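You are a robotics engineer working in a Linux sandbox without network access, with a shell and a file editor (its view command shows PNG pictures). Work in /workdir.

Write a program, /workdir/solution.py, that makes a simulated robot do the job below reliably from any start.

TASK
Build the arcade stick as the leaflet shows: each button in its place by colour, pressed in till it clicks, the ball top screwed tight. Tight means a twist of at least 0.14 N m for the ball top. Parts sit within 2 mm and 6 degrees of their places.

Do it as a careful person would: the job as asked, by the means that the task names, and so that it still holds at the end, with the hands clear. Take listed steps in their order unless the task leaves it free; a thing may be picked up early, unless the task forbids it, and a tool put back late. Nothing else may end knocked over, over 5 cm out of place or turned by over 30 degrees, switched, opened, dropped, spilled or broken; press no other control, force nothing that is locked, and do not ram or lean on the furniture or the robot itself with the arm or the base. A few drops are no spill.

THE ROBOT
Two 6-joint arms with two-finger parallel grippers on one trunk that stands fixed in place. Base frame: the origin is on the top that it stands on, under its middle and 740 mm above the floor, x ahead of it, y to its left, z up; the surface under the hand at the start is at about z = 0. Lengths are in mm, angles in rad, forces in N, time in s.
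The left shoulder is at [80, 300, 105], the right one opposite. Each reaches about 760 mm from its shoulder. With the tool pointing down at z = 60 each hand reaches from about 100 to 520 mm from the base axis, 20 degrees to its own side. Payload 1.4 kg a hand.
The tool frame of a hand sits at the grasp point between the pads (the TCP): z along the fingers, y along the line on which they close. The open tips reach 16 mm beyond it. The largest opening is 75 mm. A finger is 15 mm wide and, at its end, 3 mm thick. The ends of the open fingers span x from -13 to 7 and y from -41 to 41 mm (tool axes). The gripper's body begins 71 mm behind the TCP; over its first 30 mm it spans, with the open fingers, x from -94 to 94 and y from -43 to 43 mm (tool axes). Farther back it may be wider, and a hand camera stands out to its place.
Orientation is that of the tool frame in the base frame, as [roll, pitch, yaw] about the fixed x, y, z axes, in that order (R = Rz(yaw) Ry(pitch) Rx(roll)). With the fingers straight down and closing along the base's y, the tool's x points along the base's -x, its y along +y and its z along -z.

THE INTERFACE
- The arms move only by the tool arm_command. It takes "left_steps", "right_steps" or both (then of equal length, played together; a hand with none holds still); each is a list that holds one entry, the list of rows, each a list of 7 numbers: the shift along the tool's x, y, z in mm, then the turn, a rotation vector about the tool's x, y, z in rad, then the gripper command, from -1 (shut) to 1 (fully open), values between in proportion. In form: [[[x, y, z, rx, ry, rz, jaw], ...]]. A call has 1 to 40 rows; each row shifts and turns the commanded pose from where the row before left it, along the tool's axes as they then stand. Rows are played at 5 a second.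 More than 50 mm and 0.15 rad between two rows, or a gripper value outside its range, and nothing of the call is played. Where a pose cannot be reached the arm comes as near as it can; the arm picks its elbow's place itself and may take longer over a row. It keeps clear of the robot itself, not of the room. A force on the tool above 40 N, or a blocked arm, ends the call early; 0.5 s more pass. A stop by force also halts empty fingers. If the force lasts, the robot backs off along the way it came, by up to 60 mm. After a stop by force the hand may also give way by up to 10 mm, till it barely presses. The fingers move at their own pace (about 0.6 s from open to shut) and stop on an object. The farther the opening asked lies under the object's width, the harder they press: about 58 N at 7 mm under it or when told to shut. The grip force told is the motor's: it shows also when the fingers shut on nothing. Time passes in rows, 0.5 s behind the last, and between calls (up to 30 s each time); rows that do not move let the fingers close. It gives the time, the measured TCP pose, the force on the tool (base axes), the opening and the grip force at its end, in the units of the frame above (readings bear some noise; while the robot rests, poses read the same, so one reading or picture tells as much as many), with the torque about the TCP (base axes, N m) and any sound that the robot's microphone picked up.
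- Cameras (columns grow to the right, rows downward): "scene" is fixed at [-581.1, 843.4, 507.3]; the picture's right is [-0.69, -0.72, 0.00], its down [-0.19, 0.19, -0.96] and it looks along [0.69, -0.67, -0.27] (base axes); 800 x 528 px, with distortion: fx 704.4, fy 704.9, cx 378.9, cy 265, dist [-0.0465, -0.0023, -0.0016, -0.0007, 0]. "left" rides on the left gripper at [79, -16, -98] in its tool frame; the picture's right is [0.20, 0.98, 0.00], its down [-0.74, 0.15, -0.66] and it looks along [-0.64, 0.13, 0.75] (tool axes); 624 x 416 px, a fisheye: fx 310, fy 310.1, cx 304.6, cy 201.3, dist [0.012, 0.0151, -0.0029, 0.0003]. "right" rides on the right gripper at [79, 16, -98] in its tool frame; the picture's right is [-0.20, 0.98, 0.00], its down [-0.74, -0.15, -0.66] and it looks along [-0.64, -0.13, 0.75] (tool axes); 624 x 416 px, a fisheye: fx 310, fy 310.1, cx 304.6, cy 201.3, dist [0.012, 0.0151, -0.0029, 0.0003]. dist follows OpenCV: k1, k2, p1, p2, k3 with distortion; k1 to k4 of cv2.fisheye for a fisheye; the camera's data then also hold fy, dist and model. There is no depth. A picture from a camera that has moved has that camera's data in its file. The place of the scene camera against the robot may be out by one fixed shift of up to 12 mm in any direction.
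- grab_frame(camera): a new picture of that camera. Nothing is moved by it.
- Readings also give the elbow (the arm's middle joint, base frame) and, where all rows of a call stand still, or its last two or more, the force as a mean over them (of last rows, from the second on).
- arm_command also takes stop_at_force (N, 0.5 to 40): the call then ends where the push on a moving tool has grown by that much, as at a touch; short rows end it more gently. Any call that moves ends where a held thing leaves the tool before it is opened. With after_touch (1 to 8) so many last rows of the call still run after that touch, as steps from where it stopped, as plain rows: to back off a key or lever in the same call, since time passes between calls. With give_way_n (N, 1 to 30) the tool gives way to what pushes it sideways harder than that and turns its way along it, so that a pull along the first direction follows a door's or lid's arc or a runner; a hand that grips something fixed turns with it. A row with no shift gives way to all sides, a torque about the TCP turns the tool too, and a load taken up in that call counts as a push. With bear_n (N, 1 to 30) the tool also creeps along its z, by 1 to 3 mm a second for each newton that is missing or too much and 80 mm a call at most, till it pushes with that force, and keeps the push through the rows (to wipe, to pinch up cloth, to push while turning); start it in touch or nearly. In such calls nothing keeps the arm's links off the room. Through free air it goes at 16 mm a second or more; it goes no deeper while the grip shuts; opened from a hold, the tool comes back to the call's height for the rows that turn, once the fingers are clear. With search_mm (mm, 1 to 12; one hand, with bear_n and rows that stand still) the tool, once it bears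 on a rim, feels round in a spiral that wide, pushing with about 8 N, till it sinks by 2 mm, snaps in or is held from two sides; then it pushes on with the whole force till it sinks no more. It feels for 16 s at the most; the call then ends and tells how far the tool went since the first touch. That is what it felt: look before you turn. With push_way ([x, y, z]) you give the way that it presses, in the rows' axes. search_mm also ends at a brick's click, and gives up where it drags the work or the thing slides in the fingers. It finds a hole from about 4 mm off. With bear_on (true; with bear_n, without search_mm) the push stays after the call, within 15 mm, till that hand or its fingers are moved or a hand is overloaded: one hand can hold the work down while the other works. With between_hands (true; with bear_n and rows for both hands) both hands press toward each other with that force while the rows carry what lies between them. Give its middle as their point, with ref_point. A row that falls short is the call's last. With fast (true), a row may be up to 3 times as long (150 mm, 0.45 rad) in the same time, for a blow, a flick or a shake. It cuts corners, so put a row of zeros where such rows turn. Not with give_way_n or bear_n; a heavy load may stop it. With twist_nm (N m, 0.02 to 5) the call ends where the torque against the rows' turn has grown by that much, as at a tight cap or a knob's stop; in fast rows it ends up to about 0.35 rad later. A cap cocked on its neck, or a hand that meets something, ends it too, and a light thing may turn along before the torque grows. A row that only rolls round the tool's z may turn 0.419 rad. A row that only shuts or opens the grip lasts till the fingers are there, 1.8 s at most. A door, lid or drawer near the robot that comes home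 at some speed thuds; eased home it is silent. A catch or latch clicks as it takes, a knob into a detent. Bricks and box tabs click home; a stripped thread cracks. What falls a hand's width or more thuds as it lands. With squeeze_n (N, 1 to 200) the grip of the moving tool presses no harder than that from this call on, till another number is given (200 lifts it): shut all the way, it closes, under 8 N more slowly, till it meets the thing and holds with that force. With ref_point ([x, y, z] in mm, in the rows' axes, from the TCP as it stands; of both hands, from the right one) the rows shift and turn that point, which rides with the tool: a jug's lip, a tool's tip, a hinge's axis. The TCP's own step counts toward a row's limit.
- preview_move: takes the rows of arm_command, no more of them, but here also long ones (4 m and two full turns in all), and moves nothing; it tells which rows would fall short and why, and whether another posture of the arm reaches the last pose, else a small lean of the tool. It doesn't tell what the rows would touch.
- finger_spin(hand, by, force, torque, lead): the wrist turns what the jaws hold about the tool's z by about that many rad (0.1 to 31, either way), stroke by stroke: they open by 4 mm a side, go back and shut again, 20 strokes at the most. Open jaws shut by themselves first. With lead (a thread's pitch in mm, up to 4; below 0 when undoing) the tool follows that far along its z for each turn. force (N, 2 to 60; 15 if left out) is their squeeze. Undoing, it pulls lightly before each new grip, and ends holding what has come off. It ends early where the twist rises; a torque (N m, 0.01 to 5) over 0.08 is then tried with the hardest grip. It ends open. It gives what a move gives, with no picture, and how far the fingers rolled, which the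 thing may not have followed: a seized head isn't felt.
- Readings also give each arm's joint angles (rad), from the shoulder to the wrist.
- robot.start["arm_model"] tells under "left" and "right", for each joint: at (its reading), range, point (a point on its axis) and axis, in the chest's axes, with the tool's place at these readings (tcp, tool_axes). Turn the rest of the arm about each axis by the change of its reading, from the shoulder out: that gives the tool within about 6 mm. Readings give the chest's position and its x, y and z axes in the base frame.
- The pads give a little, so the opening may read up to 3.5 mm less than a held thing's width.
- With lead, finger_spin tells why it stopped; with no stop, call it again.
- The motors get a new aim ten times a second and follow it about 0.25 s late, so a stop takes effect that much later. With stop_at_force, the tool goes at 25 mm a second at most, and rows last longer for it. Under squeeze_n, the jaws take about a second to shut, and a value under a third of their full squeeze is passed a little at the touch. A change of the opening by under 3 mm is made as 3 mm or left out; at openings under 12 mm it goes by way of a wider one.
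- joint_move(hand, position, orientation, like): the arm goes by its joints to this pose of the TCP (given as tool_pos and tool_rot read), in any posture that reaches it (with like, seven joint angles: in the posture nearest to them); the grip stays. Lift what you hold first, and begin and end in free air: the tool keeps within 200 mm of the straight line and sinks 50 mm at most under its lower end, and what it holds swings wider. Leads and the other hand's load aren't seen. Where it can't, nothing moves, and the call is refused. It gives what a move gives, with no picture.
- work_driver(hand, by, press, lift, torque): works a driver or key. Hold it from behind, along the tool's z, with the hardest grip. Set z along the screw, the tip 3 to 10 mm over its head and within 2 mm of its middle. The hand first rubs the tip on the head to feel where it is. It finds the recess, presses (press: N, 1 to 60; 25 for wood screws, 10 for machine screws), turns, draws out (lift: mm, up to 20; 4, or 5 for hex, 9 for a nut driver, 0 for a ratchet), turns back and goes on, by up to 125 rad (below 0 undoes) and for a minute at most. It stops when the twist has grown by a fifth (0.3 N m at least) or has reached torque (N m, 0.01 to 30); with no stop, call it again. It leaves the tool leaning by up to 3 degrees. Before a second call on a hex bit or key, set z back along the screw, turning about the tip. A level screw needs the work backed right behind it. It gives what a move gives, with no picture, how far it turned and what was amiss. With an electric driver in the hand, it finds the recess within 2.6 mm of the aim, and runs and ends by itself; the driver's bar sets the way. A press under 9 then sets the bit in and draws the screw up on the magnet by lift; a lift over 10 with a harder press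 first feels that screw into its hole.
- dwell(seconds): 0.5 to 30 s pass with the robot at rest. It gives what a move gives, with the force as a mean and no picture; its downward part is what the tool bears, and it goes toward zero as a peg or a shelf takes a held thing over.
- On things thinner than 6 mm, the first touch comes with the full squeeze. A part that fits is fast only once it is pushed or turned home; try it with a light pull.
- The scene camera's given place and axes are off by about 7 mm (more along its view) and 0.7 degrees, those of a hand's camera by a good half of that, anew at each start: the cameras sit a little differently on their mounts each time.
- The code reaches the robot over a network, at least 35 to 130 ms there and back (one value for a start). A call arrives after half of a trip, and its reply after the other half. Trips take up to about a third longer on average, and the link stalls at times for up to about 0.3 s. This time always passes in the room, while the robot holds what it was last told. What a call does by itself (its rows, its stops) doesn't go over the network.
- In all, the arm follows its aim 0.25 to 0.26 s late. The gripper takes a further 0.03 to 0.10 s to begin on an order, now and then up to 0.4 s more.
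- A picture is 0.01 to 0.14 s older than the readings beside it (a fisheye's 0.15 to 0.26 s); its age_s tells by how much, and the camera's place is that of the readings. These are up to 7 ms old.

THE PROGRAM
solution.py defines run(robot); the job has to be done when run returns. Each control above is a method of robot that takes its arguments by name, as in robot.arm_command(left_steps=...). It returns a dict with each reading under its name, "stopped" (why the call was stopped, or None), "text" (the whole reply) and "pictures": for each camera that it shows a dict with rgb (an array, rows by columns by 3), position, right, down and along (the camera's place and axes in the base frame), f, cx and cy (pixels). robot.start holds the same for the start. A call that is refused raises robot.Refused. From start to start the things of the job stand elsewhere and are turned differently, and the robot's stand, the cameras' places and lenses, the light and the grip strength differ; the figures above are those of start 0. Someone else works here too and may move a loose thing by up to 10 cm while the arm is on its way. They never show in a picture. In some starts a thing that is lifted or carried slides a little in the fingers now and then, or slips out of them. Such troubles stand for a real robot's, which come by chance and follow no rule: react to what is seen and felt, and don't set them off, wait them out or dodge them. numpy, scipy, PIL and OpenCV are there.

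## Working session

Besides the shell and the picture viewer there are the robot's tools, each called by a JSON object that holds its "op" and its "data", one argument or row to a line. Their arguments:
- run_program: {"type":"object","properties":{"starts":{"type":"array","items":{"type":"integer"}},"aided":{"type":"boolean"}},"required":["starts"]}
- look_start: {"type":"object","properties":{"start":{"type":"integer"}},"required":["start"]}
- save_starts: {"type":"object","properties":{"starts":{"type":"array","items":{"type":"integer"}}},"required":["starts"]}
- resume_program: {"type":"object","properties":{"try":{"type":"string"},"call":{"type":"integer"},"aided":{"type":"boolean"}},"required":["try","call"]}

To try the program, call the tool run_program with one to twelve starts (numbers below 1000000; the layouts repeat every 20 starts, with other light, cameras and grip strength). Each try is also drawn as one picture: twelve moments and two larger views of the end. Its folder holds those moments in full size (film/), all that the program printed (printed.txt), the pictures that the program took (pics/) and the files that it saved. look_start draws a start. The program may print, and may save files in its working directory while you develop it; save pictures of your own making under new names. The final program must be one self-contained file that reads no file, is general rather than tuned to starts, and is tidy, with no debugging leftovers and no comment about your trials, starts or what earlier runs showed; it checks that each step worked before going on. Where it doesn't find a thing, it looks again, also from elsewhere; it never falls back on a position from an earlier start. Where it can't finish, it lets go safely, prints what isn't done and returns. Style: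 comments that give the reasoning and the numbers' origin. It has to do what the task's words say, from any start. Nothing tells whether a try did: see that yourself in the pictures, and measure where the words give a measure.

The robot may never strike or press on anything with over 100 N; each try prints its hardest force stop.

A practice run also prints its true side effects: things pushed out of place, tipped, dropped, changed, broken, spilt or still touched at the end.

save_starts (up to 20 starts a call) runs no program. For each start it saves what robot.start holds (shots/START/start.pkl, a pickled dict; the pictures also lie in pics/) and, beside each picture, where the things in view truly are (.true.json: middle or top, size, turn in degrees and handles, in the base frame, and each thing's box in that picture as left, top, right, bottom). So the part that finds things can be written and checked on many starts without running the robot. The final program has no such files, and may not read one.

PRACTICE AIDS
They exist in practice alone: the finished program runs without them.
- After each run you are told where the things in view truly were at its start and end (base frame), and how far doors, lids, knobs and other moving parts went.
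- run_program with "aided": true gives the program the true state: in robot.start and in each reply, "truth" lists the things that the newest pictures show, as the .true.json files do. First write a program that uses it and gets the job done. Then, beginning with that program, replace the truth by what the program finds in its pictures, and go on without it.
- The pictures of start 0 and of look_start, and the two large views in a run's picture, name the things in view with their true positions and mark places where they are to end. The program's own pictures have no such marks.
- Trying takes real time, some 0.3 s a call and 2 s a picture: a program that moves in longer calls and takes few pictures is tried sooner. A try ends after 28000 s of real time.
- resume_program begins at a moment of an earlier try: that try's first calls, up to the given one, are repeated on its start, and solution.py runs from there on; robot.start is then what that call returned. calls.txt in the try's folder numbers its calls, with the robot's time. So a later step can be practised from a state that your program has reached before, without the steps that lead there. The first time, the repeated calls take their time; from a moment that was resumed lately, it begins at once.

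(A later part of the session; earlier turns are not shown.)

```bash
cd /workdir && cat src/30_arm.py src/40_case.py
```

```text
# --------------------------------------------------------------------------------------------------
# The arm
# --------------------------------------------------------------------------------------------------
# Link sizes, reduced from robot.start["arm_model"]: a turning base, three pitch joints in one plane,
# a sideways wrist joint, and the roll, whose axis passes 44 mm in front of the TCP.
SHOULDER_OUT, UPPER_ARM, FOREARM, FOREARM_CRANK, WRIST_DROP = 20.0, 264.0, 252.2, 0.2402, 74.0
WRIST_TO_TCP = np.array([44.0, 0.0, 166.3])
FULL_OPENING = 75.0

# Corners of one finger in tool axes (y from its pad), triangulated from the hand cameras: the outer
# side from root to tip, the two ends of the tip, and the root of the sloping front edge.
FINGER = np.array([[5.5, 27.1, -58.6], [5.4, 7.6, -11.7], [5.1, 2.7, 16.3], [5.1, -0.5, 14.5],
                   [-10.1, -0.3, 11.6], [-67.0, 3.4, -52.6]])


class Trouble(Exception):
    """A step did not work; the text says what was seen or felt."""


class Arm:
    """One arm. Its motors' angles are read; its links lie off them by offsets and sag that are fitted here."""

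    def __init__(self, robot, name):
        self.robot, self.name, self.reply = robot, name, robot.start
        self.side = 1 if name == "left" else -1
        model = robot.start["arm_model"][name]
        self.base = np.array(model["point"][0]) * [1, 1, 0] + [0, 0, robot.start["chest position"][2]]
        limits = np.array(model["range"], float)[[0, 1, 3, 4, 5, 6]]
        limits[0] = np.sort(-self.side * limits[0])
        limits[2, 0] = FOREARM_CRANK + 0.35  # the elbow keeps off its stretched posture
        limits[4] -= np.pi / 2
        self.limits = limits
        self.errors = np.zeros(18)  # joint offsets, sag per N m, and the shift and tilt of the arm's foot
        self.mount = np.eye(4)      # the camera in tool axes
        self.aim = self.read()      # where the motors are taken to be
        self.lead = np.zeros(6)     # how far their command runs ahead of that, to make up for friction
        self.jaw = FULL_OPENING
        self.snaps = 0              # how many have been heard during this arm's moves

    # ---- kinematics

    def chain(self, q):
        """The tool's pose, and each joint's axis and a point on it."""
        out, across = level(q[0]), level(q[0] + np.pi / 2)
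        points = [self.base, self.base + SHOULDER_OUT * out]
        for length, lean in ((UPPER_ARM, q[1]), (FOREARM, q[1] + q[2] - FOREARM_CRANK), (WRIST_DROP, sum(q[1:4]))):
            points.append(points[-1] + length * (np.sin(lean) * out + np.cos(lean) * UP))
        wrist = rot(q[0] * UP) @ rot((sum(q[1:4]) - np.pi) * Y) @ rot(q[4] * X)
        tool = wrist @ rot(q[5] * UP) @ DOWNWARD
        axes = [UP, across, across, across, wrist[:, 0], wrist[:, 2]]
        return frame(tool, points[-1] + tool @ WRIST_TO_TCP), np.array(axes), np.array(points + points[-1:])

    def solve(self, tools):
        """The joint angles for tool poses, elbow up; the elbow is stretched for those too far away."""
        axes = tools[..., :3, :3]
        x, y, z = np.moveaxis(tools[..., :3, 3] - axes @ WRIST_TO_TCP - self.base, -1, 0)
        turn = np.arctan2(y, x)
        m = np.stack([level(turn), level(turn + np.pi / 2), 0 * level(turn) + UP], -2) @ axes @ DOWNWARD
        pitch = np.arctan2(m[..., 0, 2], m[..., 2, 2])
        out, up = np.hypot(x, y) - SHOULDER_OUT + WRIST_DROP * np.sin(pitch), z + WRIST_DROP * np.cos(pitch)
        cosine = (out ** 2 + up ** 2 - UPPER_ARM ** 2 - FOREARM ** 2) / (2 * UPPER_ARM * FOREARM)
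        bend = np.arccos(np.clip(cosine, -1, 1))
        shoulder = np.arctan2(out, up) - np.arctan2(FOREARM * np.sin(bend), UPPER_ARM + FOREARM * np.cos(bend))
        elbow = bend + FOREARM_CRANK
        return np.stack([turn, shoulder, elbow, np.pi + pitch - shoulder - elbow,
                         -np.arcsin(np.clip(m[..., 1, 2], -1, 1)), np.arctan2(m[..., 1, 0], m[..., 1, 1])], -1)

    def weight_torques(self, q):
        """N m that the arm's own weight puts on the joints. Rough masses do: the sag is fitted."""
        tool, axes, points = self.chain(q)
        centres = np.array([(points[1] + points[2]) / 2, (points[2] + points[3]) / 2, points[4],
                            apply(tool, [-44, 0, -130]), apply(tool, [-35, 0, -80])])
        weights = np.array([14.5, 9.5, 4.5, 4.0, 7.0]) * (np.arange(5) >= np.arange(6)[:, None] - 1)
        levers = weights @ centres - weights.sum(1)[:, None] * points
        return (axes[:, 1] * levers[:, 0] - axes[:, 0] * levers[:, 1]) / 1000

    def stand(self, errors):
        """The move that takes the whole arm from where it should stand to where it does."""
        return frame(place=self.base) @ twist(errors[12:]) @ frame(place=-self.base)

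    def true_tool(self, motors, errors=None):
        errors = self.errors if errors is None else errors
        links = motors + errors[:6] + errors[6:12] * self.weight_torques(motors)
        return self.stand(errors) @ self.chain(links)[0]

    def motors_for(self, tool):
        links = self.solve(inv(self.stand(self.errors)) @ tool)
        motors = links - self.errors[:6]
        return motors - self.errors[6:12] * self.weight_torques(motors)

    def slack(self, motors):
        """How far the nearest joint is from its limit."""
        return np.minimum(motors - self.limits[:, 0], self.limits[:, 1] - motors).min(-1)

    def room(self, tools):
        """The slack at many tool poses at once, the sag left out."""
        return self.slack(self.solve(inv(self.stand(self.errors)) @ tools) - self.errors[:6])

    # ---- readings

    def reading(self, key):
        return np.array(self.reply[f"{self.name}_{key}"], float)

    def read_tool(self):
        return frame(Rotation.from_euler("xyz", self.reading("tool_rot")).as_matrix(), self.reading("tool_pos"))

    def read(self):
        return self.solve(self.read_tool())

    @property
    def tool(self):
        return self.true_tool(self.aim)

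    @property
    def opening(self):
        return float(self.reading("gripper_width"))

    def look(self):
        picture = self.robot.grab_frame(camera=self.name)["pictures"][self.name]
        return View(picture, self.opening).place(self.tool, self.mount)

    def find_mount(self, picture):
        """The camera sits some mm off its given place; the outline of the open fingers tells where."""
        view = View(picture, self.opening)
        axes = Rotation.from_matrix(np.transpose([picture[k] for k in ("right", "down", "along")])).as_matrix()
        guess = inv(frame(axes, picture["position"])) @ self.read_tool()
        points, tangents, facing = [], [], []
        for sign in (1, -1):
            corners = (FINGER + view.opening / 2 * Y) * [1, sign, 1]
            sides = [sign * Y, sign * Y, UP, -sign * Y, -sign * Y]
            for a, b, count, side in zip(corners, corners[1:], (12, 10, 2, 4, 14), sides):
                for share in np.linspace(0.12, 0.88, count) if count > 2 else (0.4, 0.6):
                    points.append(a + share * (b - a))
                    tangents.append(unit(b - a))
                    facing.append(side)
        edges = np.array(points), np.array(tangents), np.array(facing), brighter
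        fit = Fit(view, lambda pose: edges, guess, [8] * 3 + [0.01] * 3, (16, 14, 10, 6, 4, 2, 2))
        self.mount = inv(fit.pose)
        return fit.share > 0.7

    # ---- motion

    def send(self, path, **options):
        """Play one row for each set of motor angles; returns why that ended early, or None."""
        commands = [self.aim + self.lead, *np.clip(np.array(path) + self.lead, *self.limits.T)]
        poses = [self.chain(q)[0] for q in commands]
        jaw = 2 * self.jaw / FULL_OPENING - 1
        rows = [[*map(float, step_between(a, b)), jaw] for a, b in zip(poses, poses[1:])]
        self.reply = self.robot.arm_command(**{f"{self.name}_steps": [rows]}, **options)
        self.snaps += "snap" in self.reply["text"] or "click" in self.reply["text"]
        reason = self.reply["stopped"] or ("out of reach" if "out of reach" in self.reply["text"] else None)
        self.aim, self.lead = (self.read(), np.zeros(6)) if reason else (commands[-1] - self.lead, self.lead)
        return reason

    def play(self, path, **options):
        """Follow a path of any length. An arm that is stopped on it backs off along the way it came."""
        trail = np.array([self.aim, *path])
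        for first in range(0, len(path), 40):
            reason = self.send(path[first:first + 40], **options)
            if reason:
                reached = np.argmin(norm(trail[:first + 41] - self.aim, axis=1))
                self.send(self.spaced(trail[max(reached - 2, 0):max(reached, 1)][::-1]))
                raise Trouble(f"the {self.name} arm stopped: {reason}")

    def spaced(self, postures, pace=36.0):
        """Rows through the postures, straight in joint space, with at most `pace` mm of travel in each."""
        path, last = [], self.aim
        for q in postures:
            if self.slack(q) < -0.05:
                raise Trouble(f"a pose is out of the {self.name} arm's reach")
            poses = [self.chain(last + share * (q - last))[0] for share in np.linspace(0, 1, 5)]
            steps = np.array([step_between(a, b) for a, b in zip(poses, poses[1:])])
            # A turn counts as its arc at 330 mm, the ratio of a row's limits (50 mm, 0.15 rad).
            length = 4 * max(norm(steps[:, :3], axis=1).max(), 330 * norm(steps[:, 3:], axis=1).max())
            count = int(length / pace) + 1
            path += [last + (q - last) * (k + 1) / count for k in range(count)]
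            last = q
        return path

    def slide(self, tool, pace=10.0, wobble=0.0):
        """Go straight to a tool pose at `pace` mm a row, circling on the way by up to `wobble` mm."""
        start = self.tool
        step = step_between(start, tool)
        count = int(max(norm(step[:3]), 330 * norm(step[3:])) / pace) + 1
        shortfall = self.aim - self.motors_for(start)
        path = [self.motors_for(shifted(start @ twist(share * step), wobble * np.sin(np.pi * share) * level(1.1 * k)))
                + shortfall for k, share in enumerate(np.linspace(0, 1, count + 1)[1:])]
        if min(map(self.slack, path)) < -0.03:
            raise Trouble(f"a line leaves the {self.name} arm's reach")
        self.play(path + path[-1:])  # a row more, since pictures are a fifth of a second old

    def settle(self, tool, route=()):
        """Come down on a pose with every joint turning the way it turns in a further descent.

        Friction and play leave each joint up to 0.01 rad behind its command. Ending every approach
        alike makes that lag repeat, so what one picture shows can be corrected by the next approach.
        """
        goal = self.motors_for(tool)
        back = goal - self.motors_for(shifted(tool, -8 * UP))
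        back[[0, 4, 5]] = 0.014, -0.024, 0.024
        back[1:4] = np.sign(back[1:4]) * np.maximum(np.abs(back[1:4]), [0.012, 0.016, 0.022])
        away = np.clip(goal + back, *self.limits.T)
        self.play(self.spaced([*route, away]) + [goal + (away - goal) * share for share in (1, 0.6, 0.3, 0.12, 0, 0)])
        self.take_reading()

    def take_reading(self):
        self.aim, self.lead = self.read(), self.aim + self.lead - self.read()
        if np.abs(self.lead).max() > 0.035:  # more than friction explains: the robot has set the command anew
            self.lead = np.zeros(6)

    def set_jaw(self, opening, squeeze=200):
        self.jaw = float(np.clip(opening, 0, FULL_OPENING))
        self.play([self.aim], squeeze_n=squeeze)
# --------------------------------------------------------------------------------------------------
# The case. Its printed panel is the target by which the arms are calibrated and steered.
# --------------------------------------------------------------------------------------------------
# Case axes: origin in the middle of the panel's face, x away from the player, y to the player's left.
# All sizes were measured on rectified pictures of the kit.
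PANEL_HEIGHT = 56.0
PANEL_HALF = np.array([95.0, 145.0])
HOLES = np.array([[66, 22, 0], [66, -16, 0],                                     # small ones
                  [4, 4, 0], [17, -33, 0], [17, -70, 0], [10, -107, 0],          # far row from the left
                  [-37, 4, 0], [-24, -33, 0], [-24, -70, 0], [-31, -107, 0]], float)  # near row
HOLE_RADII = np.array([12.0] * 2 + [15.0] * 8)
RING_WIDTH = 3.2  # the white ring printed round each hole
SHAFT = np.array([-4.0, 88.0, 0.0])
SHAFT_RING = (25.0, 27.3)
WHITE_STRIPE = np.array([[-75.3, 140, 0], [-75.3, 61.5, 0], [-84.7, 26.7, 0], [-84.7, -125, 0]], float)
STRIPE_WIDTH = 3.2
PLAN_CELL = 2.5  # mm a pixel in plan views, which cover all that the arms reach
PLAN = np.stack(np.meshgrid(np.arange(0, 720, PLAN_CELL), np.arange(-680, 680, PLAN_CELL), 0, indexing="ij"), -1)[:, :, 0]


def panel_print():
    """Points, tangents and bright sides of the white print's edges, and the hole that each one rims."""
    points, facing, rim_of = [], [], []
    rings = [(hole, r, r + RING_WIDTH, 28) for hole, r in zip(HOLES, HOLE_RADII)] + [(SHAFT, *SHAFT_RING, 48)]
    for k, (centre, inner, outer, count) in enumerate(rings):
        points += [centre + inner * circle(count), centre + outer * circle(count)]
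        facing += [circle(count), -circle(count)]
        rim_of += [k] * count + [-1] * count
    for a, b in zip(WHITE_STRIPE, WHITE_STRIPE[1:]):
        middle = np.linspace(a, b, int(norm(b - a) / 5))[1:-1]
        for side in np.cross(unit(b - a), UP) * [[1], [-1]]:
            points.append(middle - side * STRIPE_WIDTH / 2)
            facing.append(np.tile(side, (len(middle), 1)))
            rim_of += [-1] * len(middle)
    return np.vstack(points), np.vstack(facing), np.array(rim_of)


def panel_outline():
    """Points along the panel's four sides, short of the rounded corners, and their outward directions."""
    points, facing = [], []
    for out in np.round(circle(4)):
        along = np.cross(UP, out)
        half = np.abs(along[:2]) @ PANEL_HALF - 12
        for offset in np.arange(-half, half, 6.0):
            points.append(out * np.r_[PANEL_HALF, 0] + offset * along)
            facing.append(out)
    return np.array(points), np.array(facing)


def ring_patterns():
    """The rings as thin bright ridges in a plan view, at every five degrees of the case's turn."""
    span = np.arange(-140, 140.1, PLAN_CELL)
    patch = np.stack(np.meshgrid(span, span, indexing="ij"), -1)
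    for turn in np.radians(np.arange(-180, 180, 5)):
        pattern = np.zeros(patch.shape[:2], np.float32)
        for centre, radius in zip([*HOLES, SHAFT], [*(HOLE_RADII + RING_WIDTH / 2), np.mean(SHAFT_RING)]):
            off = (norm(patch - (rot(turn * UP) @ centre)[:2], axis=-1) - radius) / 3.5
            pattern += (1 - off ** 2) * np.exp(-off ** 2 / 2)
        yield turn, pattern


PRINT, OUTLINE, RING_PATTERNS = panel_print(), panel_outline(), list(ring_patterns())


def finger_mask(view, grow=3, sides=(1, -1)):
    """The pixels that the hand's own fingers and body cover."""
    mask = np.zeros(view.rgb.shape[:2], np.uint8)
    for sign in sides:
        corners = apply(view.tool, (np.vstack([FINGER, [5.5, 3.4, -58.6]]) + view.opening / 2 * Y) * [1, sign, 1])
        for face in ([0, 1, 2, 3, 6], [3, 4, 5, 6]):
            ring = np.vstack([np.linspace(corners[a], corners[b], 6) for a, b in zip(face, np.roll(face, -1))])
            cv2.fillPoly(mask, [np.round(view.project(ring)).astype(np.int32)], 1)
        roots = view.project(corners[[0, 5, 6]])
        feet = np.vstack([roots + [-25, 110], roots + [25, 110]])
        cv2.fillConvexPoly(mask, cv2.convexHull(np.vstack([roots, feet]).astype(np.int32)), 1)
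    mask[int(view.project(apply(view.tool, [-67, 0, -53]))[1]):] = 1
    return cv2.dilate(mask, np.ones((2 * grow + 1,) * 2, np.uint8))


def silhouette(view, points):
    """The pixels that a convex body with these points on it covers."""
    hull = cv2.convexHull(np.round(view.project(np.reshape(points, (-1, 3)))).astype(np.int32))
    return cv2.fillConvexPoly(np.zeros(view.rgb.shape[:2], np.uint8), hull, 1)


def covered(mask, pixels):
    cells = np.clip(np.round(pixels).astype(int), 0, np.array(mask.shape[::-1]) - 1)
    return mask[cells[..., 1], cells[..., 0]] > 0


class Case:
    def __init__(self):
        self.pose = None
        self.filled = set()  # holes that have a button in them

    def fit(self, view, pose, spread, reaches, hidden=None):
        """Fit the panel, taken to lie at `pose`; the result's `tool` is where the tool then truly is."""
        mask = finger_mask(view) if hidden is None else hidden
        # The arm errs mostly by a turn about its fingertips, so the fit turns about them too.
        pivot = apply(inv(pose), view.tool[:3, 3])

        def edges(placed):
            eye = inv(placed)[:3, 3] + pivot
            points, facing, rim_of = PRINT
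            keep = ~np.isin(rim_of, list(self.filled))
            for k in self.filled:  # a seated button stands 7 mm proud and hides what lies behind it
                for height in (3, 7):
                    passing = points + (eye - points) * height / eye[2]
                    keep &= norm((passing - HOLES[k])[:, :2], axis=1) > HOLE_RADII[k] + 4.5 - height * 0.8
            # Only a side that faces away from the camera shows the panel's own edge against the table.
            far = np.sum((OUTLINE[0] - eye) * OUTLINE[1], 1) > 20
            printed = np.arange(keep.sum() + far.sum()) < keep.sum()
            points = np.vstack([points[keep], OUTLINE[0][far]]) - pivot
            facing = np.vstack([facing[keep], OUTLINE[1][far]])
            pixels = view.lens(apply(placed, points))
            wide = norm(view.lens(apply(placed, points + facing)) - pixels, axis=1) > 0.55
            use = view.inside(pixels) & ~covered(mask, pixels) & (wide | ~printed)
            return (points[use], np.cross(facing[use], UP), facing[use],
                    lambda a, b: np.where(printed[use, None], whiter(a, b), brighter(a, b)))

        fit = Fit(view, edges, inv(view.pose) @ pose @ frame(place=pivot), spread, reaches)
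        fit.case = view.pose @ fit.pose @ frame(place=-pivot)
        fit.tool = pose @ inv(fit.case) @ view.tool
        return fit

    def follow(self, view, pose, hidden=None):
        """Fit the panel where it is expected, give or take some mm; returns a good fit, or None."""
        fit = self.fit(view, pose, [6] * 3 + [0.03] * 3, (12, 10, 8, 6, 4, 3, 2, 2), hidden)
        return fit if fit.found > 80 and fit.share > 0.55 else None

    def search(self, view):
        """Look for the pattern of rings anywhere and at any turn; returns a good fit, or None."""
        grid = PLAN[:, 80:-80] + PANEL_HEIGHT * UP
        pivot = frame(place=view.tool[:3, 3])
        for lean in (0, 0.05, -0.05, 0.1, -0.1):  # an uncalibrated camera's nod stretches the plan view
            nod = pivot @ frame(rot(lean * view.pose[:3, 0])) @ inv(pivot)
            pixels = view.project(apply(nod, grid))
            plan = sample(np.log(view.rgb.min(2) + 15), pixels)
            plan = ((plan - cv2.GaussianBlur(plan, (0, 0), 3)) * view.inside(pixels)).astype(np.float32)
            guesses = []
            for turn, pattern in RING_PATTERNS:
                _, score, _, (j, i) = cv2.minMaxLoc(cv2.matchTemplate(plan, pattern, cv2.TM_CCORR))
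                guesses.append((score, turn, *grid[i + len(pattern) // 2, j + len(pattern) // 2, :2]))
            fits = [self.fit(view, nod @ frame(rot(turn * UP), [x, y, PANEL_HEIGHT]), [15] * 3 + [0.08] * 3,
                             (10, 10, 8, 6, 4, 3, 2, 2)) for _, turn, x, y in sorted(guesses)[-3:]]
            best = max(fits, key=lambda fit: fit.found)
            if best.found > 150 and best.share > 0.7:
                return best
        return None


def calibrate(arms, case, sightings):
    """Fit the arms' errors and the case's place to the tool poses seen against the panel.

    Each sighting holds an arm, its motor angles, the tool's pose in case axes and that pose's covariance.
    """
    # What the errors may be: the task tells of 2 to 6 degrees, which lie mostly in the light wrist joints.
    spread = np.r_[0.012, 0.015, 0.025, 0.05, 0.05, 0.05, 1e-6, 0.001, 0.003, 0.005, 0.015, 0.005,
                   8, 5, 3, 0.008, 0.015, 1e-6]
    prior = np.r_[np.tile(1 / spread, len(arms)), 0, 0, 0]
    heading = np.arctan2(case.pose[1, 0], case.pose[0, 0])
    values = np.r_[np.concatenate([arm.errors for arm in arms]), case.pose[:2, 3], heading]

    def case_pose(v):
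        return frame(rot(v[-1] * UP), [v[-3], v[-2], PANEL_HEIGHT])

    for _ in range(4):
        normal, pull = np.diag(prior ** 2), prior ** 2 * values
        for arm, motors, seen, covariance in sightings:
            own = np.r_[18 * arms.index(arm) + np.arange(18), -3, -2, -1]

            def miss(v):
                return step_between(case_pose(v) @ seen, arm.true_tool(motors, v[:18]))

            now = miss(values[own])
            slope = np.stack([miss(values[own] + d) - now for d in 1e-5 * np.eye(21)], 1) / 1e-5
            # Play in the joints and the readings' noise add about 0.7 mm and 0.15 degrees to each sighting.
            weight = inv(covariance + np.diag(np.r_[[0.7] * 3, [0.0026] * 3] ** 2))
            normal[np.ix_(own, own)] += slope.T @ weight @ slope
            pull[own] += slope.T @ weight @ now
        values = values - np.linalg.solve(normal, pull)
    for k, arm in enumerate(arms):
        arm.errors = values[18 * k:18 * k + 18]
    case.pose = case_pose(values)
```

```bash
cd /workdir && cat src/50_shapes.py src/60_bench.py
```

```text
# --------------------------------------------------------------------------------------------------
# The parts. All are turned shapes: a pose's z is the part's axis, its origin the part's middle.
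# --------------------------------------------------------------------------------------------------
class Shape:
    """A solid turned from a profile of (radius, height) pairs, listed from the foot up.

    Each of `mouths` is the rim of a bore or groove: its radius, its height and the way (1 is up) it faces.
    The fingers take it `grip` mm above its middle, and their tips reach `overlap` mm beyond that.
    `window` is the radius of a bore so short that one can see through it.
    """

    def __init__(self, profile, mouths, grip, overlap, window=None):
        profile = np.array(profile, float)
        self.mouths, self.grip, self.overlap, self.window = mouths, grip, overlap, window
        self.height, self.radius = profile[-1, 1], profile[:, 0].max()
        self.radii, self.levels = profile[:, 0], profile[:, 1] - self.height / 2
        self.foot = -self.height / 2 * UP
        slopes = unit(np.diff(profile, axis=0))
        self.normals = np.vstack([[0, -1], slopes[:, ::-1] * [1, -1], [0, 1]])  # of the faces: outward, up

    def holds(self, points, margin=0.0):
        """Which points, in the part's axes, lie inside it (grown by the margin)."""
        radii, levels = norm(points[..., :2], axis=-1), points[..., 2]
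        solid = (np.abs(levels) < self.height / 2 + margin) & (radii < np.interp(levels, self.levels, self.radii) + margin)
        return solid & (radii > self.window - margin) if self.window else solid

    def rings(self, count):
        return self.radii[:, None, None] * circle(count) + self.levels[:, None, None] * UP

    def contour(self, eye, outer=False):
        """Points, tangents and outward sides of the edges seen from an eye in the part's axes."""
        out = circle(int(3.5 * self.radius) + 12)
        rings = self.rings(len(out))
        normals = self.normals[:, :1, None] * out + self.normals[:, 1:, None] * UP
        rim = (np.sum(normals[:-1] * (eye - rings), -1) > 0) != (np.sum(normals[1:] * (eye - rings), -1) > 0)
        points, facing = [rings[rim]], [(normals[:-1] + normals[1:])[rim]]
        tangents = [np.broadcast_to(np.cross(UP, out), rings.shape)[rim]]
        for k, (outward, upward) in enumerate(self.normals[1:-1]):  # where the sight grazes a face
            grazing = (self.radii[k] - upward * (eye[2] - self.levels[k]) / max(outward, 1e-6)) / norm(eye[:2])
            for turn in np.arccos(grazing) * np.array([1, -1]) if abs(grazing) < 1 else ():
                side = level(np.arctan2(eye[1], eye[0]) + turn)
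                a, b = self.radii[k:k + 2, None] * side + self.levels[k:k + 2, None] * UP
                line = np.linspace(a, b, 2 * int(norm(b - a) / 1.6 + 0.5) + 1)[1::2]
                points.append(line)
                tangents.append(np.tile(unit(b - a), (len(line), 1)))
                facing.append(np.tile(outward * side + upward * UP, (len(line), 1)))
        for radius, height, way in self.mouths:
            if self.window or (eye[2] - height + self.height / 2) * way > 0.15 * norm(eye):
                points.append(radius * out + (height - self.height / 2) * UP)
                tangents.append(np.cross(UP, out))
                facing.append(-out)
        points, tangents, facing = np.vstack(points), np.vstack(tangents), np.vstack(facing)
        sight = points[:, None] + np.arange(-35 if outer else 1, 36, 1.5)[:, None] * unit(eye - points)[:, None]
        seen = ~self.holds(sight, -0.15).any(1)
        return points[seen], tangents[seen], facing[seen]

    def foot_depth(self, axis):
        """How far the lowest point lies below the middle, with the axis pointing this way."""
        return np.max(self.radii * norm(axis[:2]) - self.levels * axis[2])


def button_shape(size):
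    """A snap-in button for a hole of this radius: lead-in, body, flange and cap, as seen in close-ups."""
    return Shape([(size - 1.85, 0), (size - 0.3, 3.8), (size - 0.3, 24.3), (size + 1.4, 24.31), (size + 1.4, 26.6),
                  (size + 0.3, 27.8), (size - 2.9, 27.81), (size - 2.9, 30.3), (size - 4.1, 31.5), (3, 32.3)],
                 [(size - 2.25, 27.85, 1)], grip=9.5, overlap=8)


def tube_shape(outer, inner, length, **hold):
    return Shape([(outer, 0), (outer, length)], [(inner, length, 1), (inner, 0, -1)], **hold)


BIG_BUTTON, SMALL_BUTTON = button_shape(15.0), button_shape(12.0)
SLEEVE = tube_shape(6.25, 5.8, 25.3, grip=5, overlap=8)
WASHER = tube_shape(19.0, 7.0, 1.6, grip=0, overlap=6, window=7.0)
BALL = Shape([(17.5 * np.sin(a), 17.5 - 17.5 * np.cos(a)) for a in np.linspace(0, np.pi, 19)], [], grip=0, overlap=13)

# Directions about 12 degrees apart all over the sphere (a Fibonacci spiral), straight up first.
RISES = np.linspace(1, -1, 300)
DIRECTIONS = level(2.39996 * np.arange(300)) * np.sqrt(1 - RISES ** 2)[:, None] + RISES[:, None] * UP
# A part at rest stands, lies or is upside down, give or take a lean on the mat's edge.
STANDING, LYING, UPSIDE_DOWN = RISES > 0.87, np.abs(RISES) < 0.25, RISES < -0.87
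RESTS = {BIG_BUTTON: STANDING | LYING | UPSIDE_DOWN, SMALL_BUTTON: STANDING | LYING | UPSIDE_DOWN,
         SLEEVE: STANDING | LYING & (RISES > 0), WASHER: STANDING, BALL: RISES == 1}


# The bounds of a colour's hue (degrees), saturation and brightness.
Tone = namedtuple("Tone", "hue saturation brightness", defaults=[(0.3, 9)])
ANY_HUE, GREENS, BLUES = (0, 360), (100, 195), (190, 245)
GREY = (0, 0.15)  # a camera's colour cast stays under this saturation, and the palest green of the table over it


def tinted(view, tones):
    """The pixels that have one of these colours."""
    hue, saturation, brightness = view.tones
    return np.any([((hue - tone.hue[0]) % 360 <= tone.hue[1] - tone.hue[0])
                   & (tone.saturation[0] <= saturation) & (saturation <= tone.saturation[1])
                   & (tone.brightness[0] <= brightness) & (brightness <= tone.brightness[1])
                   for tone in tones], 0).astype(np.uint8)


class Kind:
    """A kind of part: its shape and its colours."""

    def __init__(self, name, shape, *tones):
        self.name, self.shape, self.tones = name, shape, tones
        self.coloured = tones[0].saturation != GREY
        self.squeeze = 20 if shape in (SLEEVE, WASHER) else 200  # N: these two are thin

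    def contrast(self, inside, outside):
        """High across an edge that has this kind's colour inside and the grey panel or its print outside."""
        hue, _, brightness = self.tones[0]
        if self.coloured:
            way = np.cos(np.radians(np.mean(hue) - np.array([0, 120, 240])))
        else:
            way = np.full(3, 1 if brightness[0] > 0 else -1)
        return differing(inside, outside) * ((inside - outside) @ way > 0)

    def mask(self, view):
        return tinted(view, self.tones)


TEAL = Kind("teal button", BIG_BUTTON, Tone((168, 194), (0.45, 1)))
YELLOW = Kind("yellow button", BIG_BUTTON, Tone((38, 68), (0.45, 1)))
RED = Kind("red button", BIG_BUTTON, Tone((-20, 12), (0.45, 1)))
PURPLE = Kind("purple button", BIG_BUTTON, Tone((246, 300), (0.3, 1)))
BALL_TOP = Kind("ball top", BALL, Tone((13, 37), (0.5, 1)))
# The colourless parts mirror the blue of the mat where they stand on it.
WHITE = Kind("white button", SMALL_BUTTON, Tone(ANY_HUE, GREY, (0.7, 9)), Tone(BLUES, (0, 0.3), (0.7, 9)))
SHAFT_SLEEVE = Kind("shaft sleeve", SLEEVE, Tone(ANY_HUE, GREY, (0, 0.7)), Tone(BLUES, (0, 0.5), (0, 0.7)))
DUST_WASHER = Kind("dust washer", WASHER, Tone(ANY_HUE, GREY, (0, 1)), Tone(BLUES, (0, 0.3), (0, 1)))
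KINDS = [TEAL, YELLOW, RED, PURPLE, BALL_TOP, DUST_WASHER, WHITE, SHAFT_SLEEVE]


class Sighting:
    """The pose of a part at rest on `floor` that best explains the edges round a rough place in one picture.

    Every way to rest is tried at every shift up to `play` cells across the view, and the best few are refined.
    `match` tells how much of its outline and of its colour is there: about 1.6 for the real thing.
    """

    def __init__(self, view, kind, place, floor, play, hidden):
        self.view, self.shape, self.hidden = view, kind.shape, hidden
        eye, middle = view.pose[:3, 3], view.project(place)
        self.scale = view.focal[0] / norm(place - eye)  # px a mm
        poses = [inv(view.pose) @ frame(tilt_to(axis), view.on_level(middle, floor + self.shape.foot_depth(axis)))
                 for axis in DIRECTIONS[RESTS[self.shape]]]
        best = max(map(self.refine, self.search(poses, middle, play)), key=lambda fit: fit.score)
        pose = view.pose @ best.pose

        inside = silhouette(view, apply(pose, self.shape.rings(16)))
        around = cv2.dilate(inside, np.ones((11, 11))) > cv2.dilate(inside, np.ones((5, 5)))
        fill, spill = (cv2.mean(kind.mask(view), np.uint8(zone > hidden))[0] for zone in (inside, around))
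        outline = Fit(view, lambda placed: self.edges(placed, outer=True), best.pose, [0.3] * 3 + [0.01] * 3, (2,))
        self.match = outline.share + fill - spill

        # Its size tells the distance to a quarter pixel of its radius, the floor to the arm's 2.5 mm.
        resting = view.on_level(view.project(pose[:3, 3]), floor + self.shape.foot_depth(pose[:3, 2]))
        doubt = norm(place - eye) * 0.25 / (self.scale * self.shape.radius)
        self.pose = shifted(pose, (resting - pose[:3, 3]) * doubt ** 2 / (doubt ** 2 + 2.5 ** 2))

    def edges(self, pose, outer=False):
        points, tangents, facing = self.shape.contour(inv(pose)[:3, 3], outer)
        pixels = self.view.lens(apply(pose, points))
        use = self.view.inside(pixels) & ~covered(self.hidden, pixels)
        return points[use], tangents[use], facing[use], differing

    def search(self, poses, middle, play):
        """The best few of the poses, each shifted to where its outline lies on the most edges."""
        view, half = self.view, play + 32
        cell = max(self.scale * self.shape.radius / 16, 1.0)
        span = np.arange(-half, half + 1) * cell
        grid = middle + np.stack(np.meshgrid(span, span), -1)
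        patch = sample(cv2.GaussianBlur(view.rgb, (0, 0), 0.4 * cell), grid)
        down, right = np.gradient(patch, axis=(0, 1))
        slopes = np.array([norm(right * c + down * s, axis=-1) for c, s, _ in circle(24)[:12]])
        slopes = np.maximum(slopes - np.roll(slopes, 6, 0), 0)
        gain = slopes / (slopes + 8) - 0.3
        windows = np.lib.stride_tricks.sliding_window_view(gain, (2 * play + 1,) * 2, (1, 2))
        ranked = []
        for pose in poses:
            points, tangents, _, _ = self.edges(pose)
            pixels = view.lens(apply(pose, points))
            along = view.lens(apply(pose, points + 0.1 * tangents)) - pixels
            bins = np.round(np.arctan2(along[:, 1], along[:, 0]) * 12 / np.pi + 6).astype(int) % 12
            columns, rows = np.clip(np.round((pixels - middle) / cell).astype(int) + 32, 0, 64).T
            scores = windows[bins, rows, columns].sum(0)
            shift = (np.array(cv2.minMaxLoc(scores)[3]) - play) * cell
            ray = view.rays(middle + shift) @ view.pose[:3, :3]
            ranked.append((scores.max(), frame(rot(np.cross(unit(pose[:3, 3]), ray))) @ pose))
        best = []
        for _, pose in sorted(ranked, key=lambda entry: -entry[0]):
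            if len(best) < 4 and all(angle_between(pose[:3, 2], other[:3, 2]) > 0.3 for other in best):
                best.append(pose)
        return best

    def refine(self, pose):
        fit = Fit(self.view, self.edges, pose, [4, 4, 4, 0.15, 0.15, 0.01], (5, 4, 3, 2, 2, 2))
        tilt = angle_between((self.view.pose @ fit.pose)[:3, 2], UP)
        fit.score = fit.found * (1 - 0.4 / max(fit.share, 0.01)) - 10 * np.sin(2 * tilt) ** 2  # few parts lean
        return fit


def outline_fit(view, kind, pose, spread, reaches, contrast=None, starts=(np.eye(4),)):
    """Fit a part's outer outline near a pose in tool axes, which may be off by `spread` mm along its own axes."""
    mount = inv(view.tool) @ view.pose
    # A finger hides something of what lies between the pads only from a camera that is on its outer side.
    hidden = finger_mask(view, 1, [np.sign(mount[1, 3])] if abs(mount[1, 3]) > view.opening / 2 + 5 else [])

    def edges(placed):
        points, tangents, facing = kind.shape.contour(inv(placed)[:3, 3], outer=True)
        use = ~covered(hidden, view.lens(apply(placed, points)))
        use &= np.abs(apply(mount @ placed, points)[:, 1]) < view.opening / 2  # the rest sinks into the pads
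        return points[use], tangents[use], facing[use], contrast or kind.contrast

    # The washer is held at two points of its rim, and swings about the line between them.
    guess, swing = inv(mount) @ pose, 0.2 if kind.shape is WASHER else 0.003
    fits = [Fit(view, edges, guess, [*spread, 0.003, swing, 0.003], reaches, guess @ start) for start in starts]
    fit = max(fits, key=lambda fit: fit.found * (1.25 if fit is fits[0] else 1))
    fit.held = mount @ fit.pose
    return fit
# --------------------------------------------------------------------------------------------------
# The bench: where the loose parts lie, and what the hands have to keep clear of
# --------------------------------------------------------------------------------------------------
# The kit's mat lies centred under the case. Sizes as measured on plan views.
MAT_HALF, MAT_HEIGHT = np.array([140.0, 320.0]), 4.0
PEGS, PEG_HEIGHT = np.array([[-50.0, 190, 0], [20, -190, 0]]), 13.0    # for the sleeve and the ball
RACK, RACK_HEIGHT = np.array([-105.0, 220, 0]), 11.0                   # two ribs that bear the washer
SHAFT_HEIGHT, THREAD_LENGTH = 35.0, 9.5                                # the thread is its thinner top end
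ARM_FOOT, FOOT_PLATE_HALF = np.array([60.0, 300.0]), (42, 110)         # of either arm, in the base frame
LEAFLET_HALF_WIDTH, LEAFLET_HALF_DEPTH, LEAFLET_LEAN = 210.0, 96.0, 0.35  # it stands like a tent


def bare(view):
    """The pixels that show the green table or the blue mat."""
    ground = tinted(view, [Tone(GREENS, (GREY[1], 1), (0, 9)), Tone(BLUES, (0.3, 1), (0, 9))])
    return (ground > TEAL.mask(view) | SHAFT_SLEEVE.mask(view)).astype(np.uint8)


def gap(*excesses):
    """The signed distance from a body, given how far a point lies beyond each of its faces."""
    excess = np.stack(np.broadcast_arrays(*excesses))
    return norm(np.maximum(excess, 0), axis=0) + np.minimum(excess.max(0), 0)


class Part:
    """A loose part: its pose, the height it rests on, and the view that shows it best."""

    def __init__(self, kind, place, floor, view, doubt):
        self.kind, self.pose, self.floor, self.view, self.doubt = kind, frame(place=place), floor, view, doubt
        self.match = None  # of its sighting, once it is measured

    @property
    def place(self):
        return self.pose[:3, 3]

    @property
    def sure(self):
        """Nothing else has the coloured parts' colours, but shadows and corners may look like the others."""
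        return self.match > (0.9 if self.kind.coloured else 1.2)


class Bench:
    def __init__(self):
        self.case, self.parts = Case(), []
        self.leaflet = None                  # its axes start in the middle of its front foot
        self.table = None                    # its middle and half size; there may be a wall at any side
        self.clutter = np.zeros((0, 3))      # points on things that are no part of the job
        self.spots = np.zeros((0, 3))        # flat places to set a part down on
        self.ball_axis = UP                  # the ball top comes with its bore down

    def floor(self, points):
        """The height of the panel, mat or table under the points."""
        off = np.abs(apply(inv(self.case.pose), points)[..., :2])
        return np.select([np.all(off < PANEL_HALF, -1), np.all(off < MAT_HALF, -1)], [PANEL_HEIGHT, MAT_HEIGHT])

    def blobs(self, view):
        """Patches with a part's colour and about its size that lie on the table, the mat or the panel."""
        hidden, ground, eye = finger_mask(view), bare(view), view.pose[:3, 3]
        top = OUTLINE[0] + 3 * OUTLINE[1]
        box = silhouette(view, apply(self.case.pose, [top, top - (PANEL_HEIGHT - MAT_HEIGHT) * UP]))
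        for kind in KINDS:
            mask = (kind.mask(view) > (hidden if kind.coloured else hidden | box)).astype(np.uint8)
            mask = cv2.morphologyEx(mask, cv2.MORPH_OPEN, cv2.getStructuringElement(cv2.MORPH_ELLIPSE, (5, 5)))
            for outline in cv2.findContours(mask, cv2.RETR_EXTERNAL, cv2.CHAIN_APPROX_NONE)[0]:
                outline = outline[:, 0]
                middle = outline.mean(0)
                floor = float(self.floor(view.on_level(middle, PANEL_HEIGHT)))
                if floor < PANEL_HEIGHT:
                    floor = min(self.floor(view.on_level(middle, kind.shape.height / 2)), MAT_HEIGHT)
                if kind is DUST_WASHER and norm((view.on_level(middle, RACK_HEIGHT) - apply(self.case.pose, RACK))[:2]) < 12:
                    floor = RACK_HEIGHT
                place = view.on_level(middle, floor + kind.shape.height / 2)
                distance = norm(place - eye)
                across = (view.rays(outline) @ tilt_to(eye - place))[:, :2] * distance
                # Blur takes a pixel or two off each side of a patch.
                width, length = np.sort(cv2.minAreaRect(across.astype(np.float32))[1]) + 3 * distance / view.focal[0]
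                if not (distance < 480 and 1.2 < width / kind.shape.radius < 3.6
                        and 1.5 * kind.shape.radius < length < 1.5 * np.hypot(2 * kind.shape.radius, kind.shape.height)):
                    continue
                around = outline + 4 * unit(outline - middle)
                cut_off = np.mean(covered(hidden, around) | ~view.inside(around))
                if floor == PANEL_HEIGHT:
                    seats = apply(self.case.pose, HOLES[list(self.case.filled)])
                    loose = kind.coloured and np.all(norm(seats - view.on_level(middle, PANEL_HEIGHT + 4), axis=1) > 12)
                else:
                    loose = np.mean(covered(ground, around)) > 0.25
                plate = np.all(np.abs(np.abs(place[:2]) - ARM_FOOT) < FOOT_PLATE_HALF)
                if loose and cut_off < (0.35 if kind.coloured else 0.1) and self.inset(place) > 12 and not plate:
                    yield Part(kind, place, floor, view, distance * (1 + 4 * cut_off))

    def notice(self, view):
        """Bring the list of loose parts up to date with a picture."""
        ground = bare(view)

        def gone(part):
            pixels = view.project(part.place + np.vstack([4 * circle(4), 11 * circle(10)]))
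            return norm(part.place - view.pose[:3, 3]) < 400 and np.all(view.inside(pixels) & covered(ground, pixels))

        def ghost(part):
            """The dark or pale side of another part, which lies on the same line of sight."""
            sight = unit(part.place - part.view.pose[:3, 3])
            return not part.kind.coloured and any(
                norm(np.cross(other.place - part.place, sight)) < other.kind.shape.radius + 3
                for other in self.parts if KINDS.index(other.kind) < KINDS.index(part.kind))

        self.parts = [part for part in self.parts if not gone(part)]
        for blob in self.blobs(view):
            same = [part for part in self.parts if part.kind is blob.kind and norm(part.place - blob.place) < 25]
            if all(blob.doubt < 0.9 * part.doubt for part in same) and not ghost(blob):
                if blob.kind.coloured or self.measure(blob):
                    self.parts = [part for part in self.parts if part not in same] + [blob]
        self.parts = [part for part in self.parts if not ghost(part)]

    def map_out(self, views):
        """Find the leaflet, other things and the free places in a plan view made of all the pictures."""
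        shown, free, pale, gaudy = np.zeros((4, *PLAN.shape[:2]), np.float32)
        for view in views:
            pixels = view.project(PLAN)
            seen = view.inside(pixels) & ~covered(finger_mask(view), pixels) & (norm(PLAN - view.pose[:3, 3], axis=-1) < 520)
            _, saturation, brightness = view.tones
            shown += seen
            free += seen & covered(bare(view), pixels)
            pale += seen & covered((saturation < 0.25) & (brightness > 0.8) & (bare(view) == 0), pixels)
            gaudy += seen & covered((saturation > 0.4) & (bare(view) == 0), pixels)
        free, pale, gaudy = np.array([free, pale, gaudy]) / np.maximum(shown, 1)

        # The leaflet's foot is a line with paper behind it, and bare table before it and beyond its ends.
        patch = PLAN[:60, :200] - PLAN[30, 100]
        guesses = []
        for turn in np.radians(np.arange(-14, 15)):
            x, y, _ = np.moveaxis(patch @ rot(turn * UP), -1, 0)
            paper = (x >= 0) & (np.abs(y) < LEAFLET_HALF_WIDTH)
            pattern = (2.0 * paper - 1) * (np.abs(x) < 12) * (np.abs(y) < LEAFLET_HALF_WIDTH + 30)
            _, score, _, (j, i) = cv2.minMaxLoc(cv2.matchTemplate(pale - free, pattern.astype(np.float32), cv2.TM_CCORR))
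            guesses.append((score, turn, i, j))
        _, turn, i, j = max(guesses)
        self.leaflet = frame(rot(turn * UP), PLAN[i + 30, j + 100])

        def wide(cells, radius):
            return cv2.distanceTransform(cells.astype(np.uint8), cv2.DIST_L2, 3) * PLAN_CELL > radius

        self.clutter = PLAN[::8, ::8][~wide(~wide(gaudy > 0.7, 24), 24)[::8, ::8]]
        floors = self.floor(PLAN)
        flat = wide((free > 0.3) & (floors == 0), 32) | wide((free > 0.3) & (floors == MAT_HEIGHT), 32)
        self.spots = (PLAN + floors[..., None] * UP)[::12, ::12][flat[::12, ::12]]
        table = PLAN[wide(free > 0.5, 10)][:, :2]
        self.table = (table.max(0) + table.min(0)) / 2, np.ptp(table, axis=0) / 2 + 10

    def measure(self, part, play=24):
        """Find how a part lies from its outline in its view; tells whether it was there."""
        hidden = finger_mask(part.view)
        if part.floor < PANEL_HEIGHT:
            hidden |= silhouette(part.view, apply(self.case.pose, OUTLINE[0]))
        sighting = Sighting(part.view, part.kind, part.place, part.floor, play, hidden)
        part.match = sighting.match
        if part.sure:
            axis = self.ball_axis if part.kind is BALL_TOP else sighting.pose[:3, 2]
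            # The least true lean, on the mat's edge, is 7 degrees; less than that is the fit's error.
            part.pose = frame(tilt_to(UP if angle_between(axis, UP) < 0.09 else axis), sighting.pose[:3, 3])
        return part.sure

    def inset(self, points):
        """How far each point lies inside the table's far edge and its sides."""
        middle, half = self.table
        return np.minimum(middle[0] + half[0] - points[..., 0], half[1] - np.abs(points[..., 1] - middle[1]))

    def clearance(self, points, skip=None):
        """How far each point is from the nearest thing that stands about, but for what is at the place `skip`."""
        kit = self.case.pose
        # Upright cylinders as x, y, radius and top: first the camera pole and the arms' feet.
        posts = [(0, 0, 50, 900), (*ARM_FOOT, 68, 200), (*ARM_FOOT * [1, -1], 68, 200),
                 (*apply(kit, RACK)[:2], 16, RACK_HEIGHT), (*apply(kit, SHAFT)[:2], 10, PANEL_HEIGHT + SHAFT_HEIGHT)]
        posts += [(*peg[:2], 4, PEG_HEIGHT) for peg in apply(kit, PEGS)]
        posts += [(*point[:2], 14, 45) for point in self.clutter]
        posts += [(*part.place[:2], max(part.kind.shape.radius, 10) + 2, part.floor + part.kind.shape.height + 2)
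                  for part in self.parts]
        posts = np.array([post for post in posts if skip is None or norm(post[:2] - skip[:2]) > 12])
        apart = norm(points[..., None, :2] - posts[:, :2], axis=-1)
        x, y, z = np.moveaxis(apply(inv(self.leaflet), points), -1, 0)
        face = (np.abs(x - LEAFLET_HALF_DEPTH) - LEAFLET_HALF_DEPTH) * np.cos(LEAFLET_LEAN) + z * np.sin(LEAFLET_LEAN)
        return np.min([gap(apart - posts[:, 2], points[..., 2:] - posts[:, 3]).min(-1),
                       gap(face, np.abs(y) - LEAFLET_HALF_WIDTH), self.inset(points)], 0)

    def headroom(self, points):
        """How far each point is from the table, the mat and the case."""
        x, y, _ = np.moveaxis(np.abs(apply(inv(self.case.pose), points)), -1, 0)
        z = points[..., 2]
        return np.min([z, gap(x - MAT_HALF[0], y - MAT_HALF[1], z - MAT_HEIGHT),
                       gap(x - PANEL_HALF[0], y - PANEL_HALF[1], z - PANEL_HEIGHT)], 0)
```

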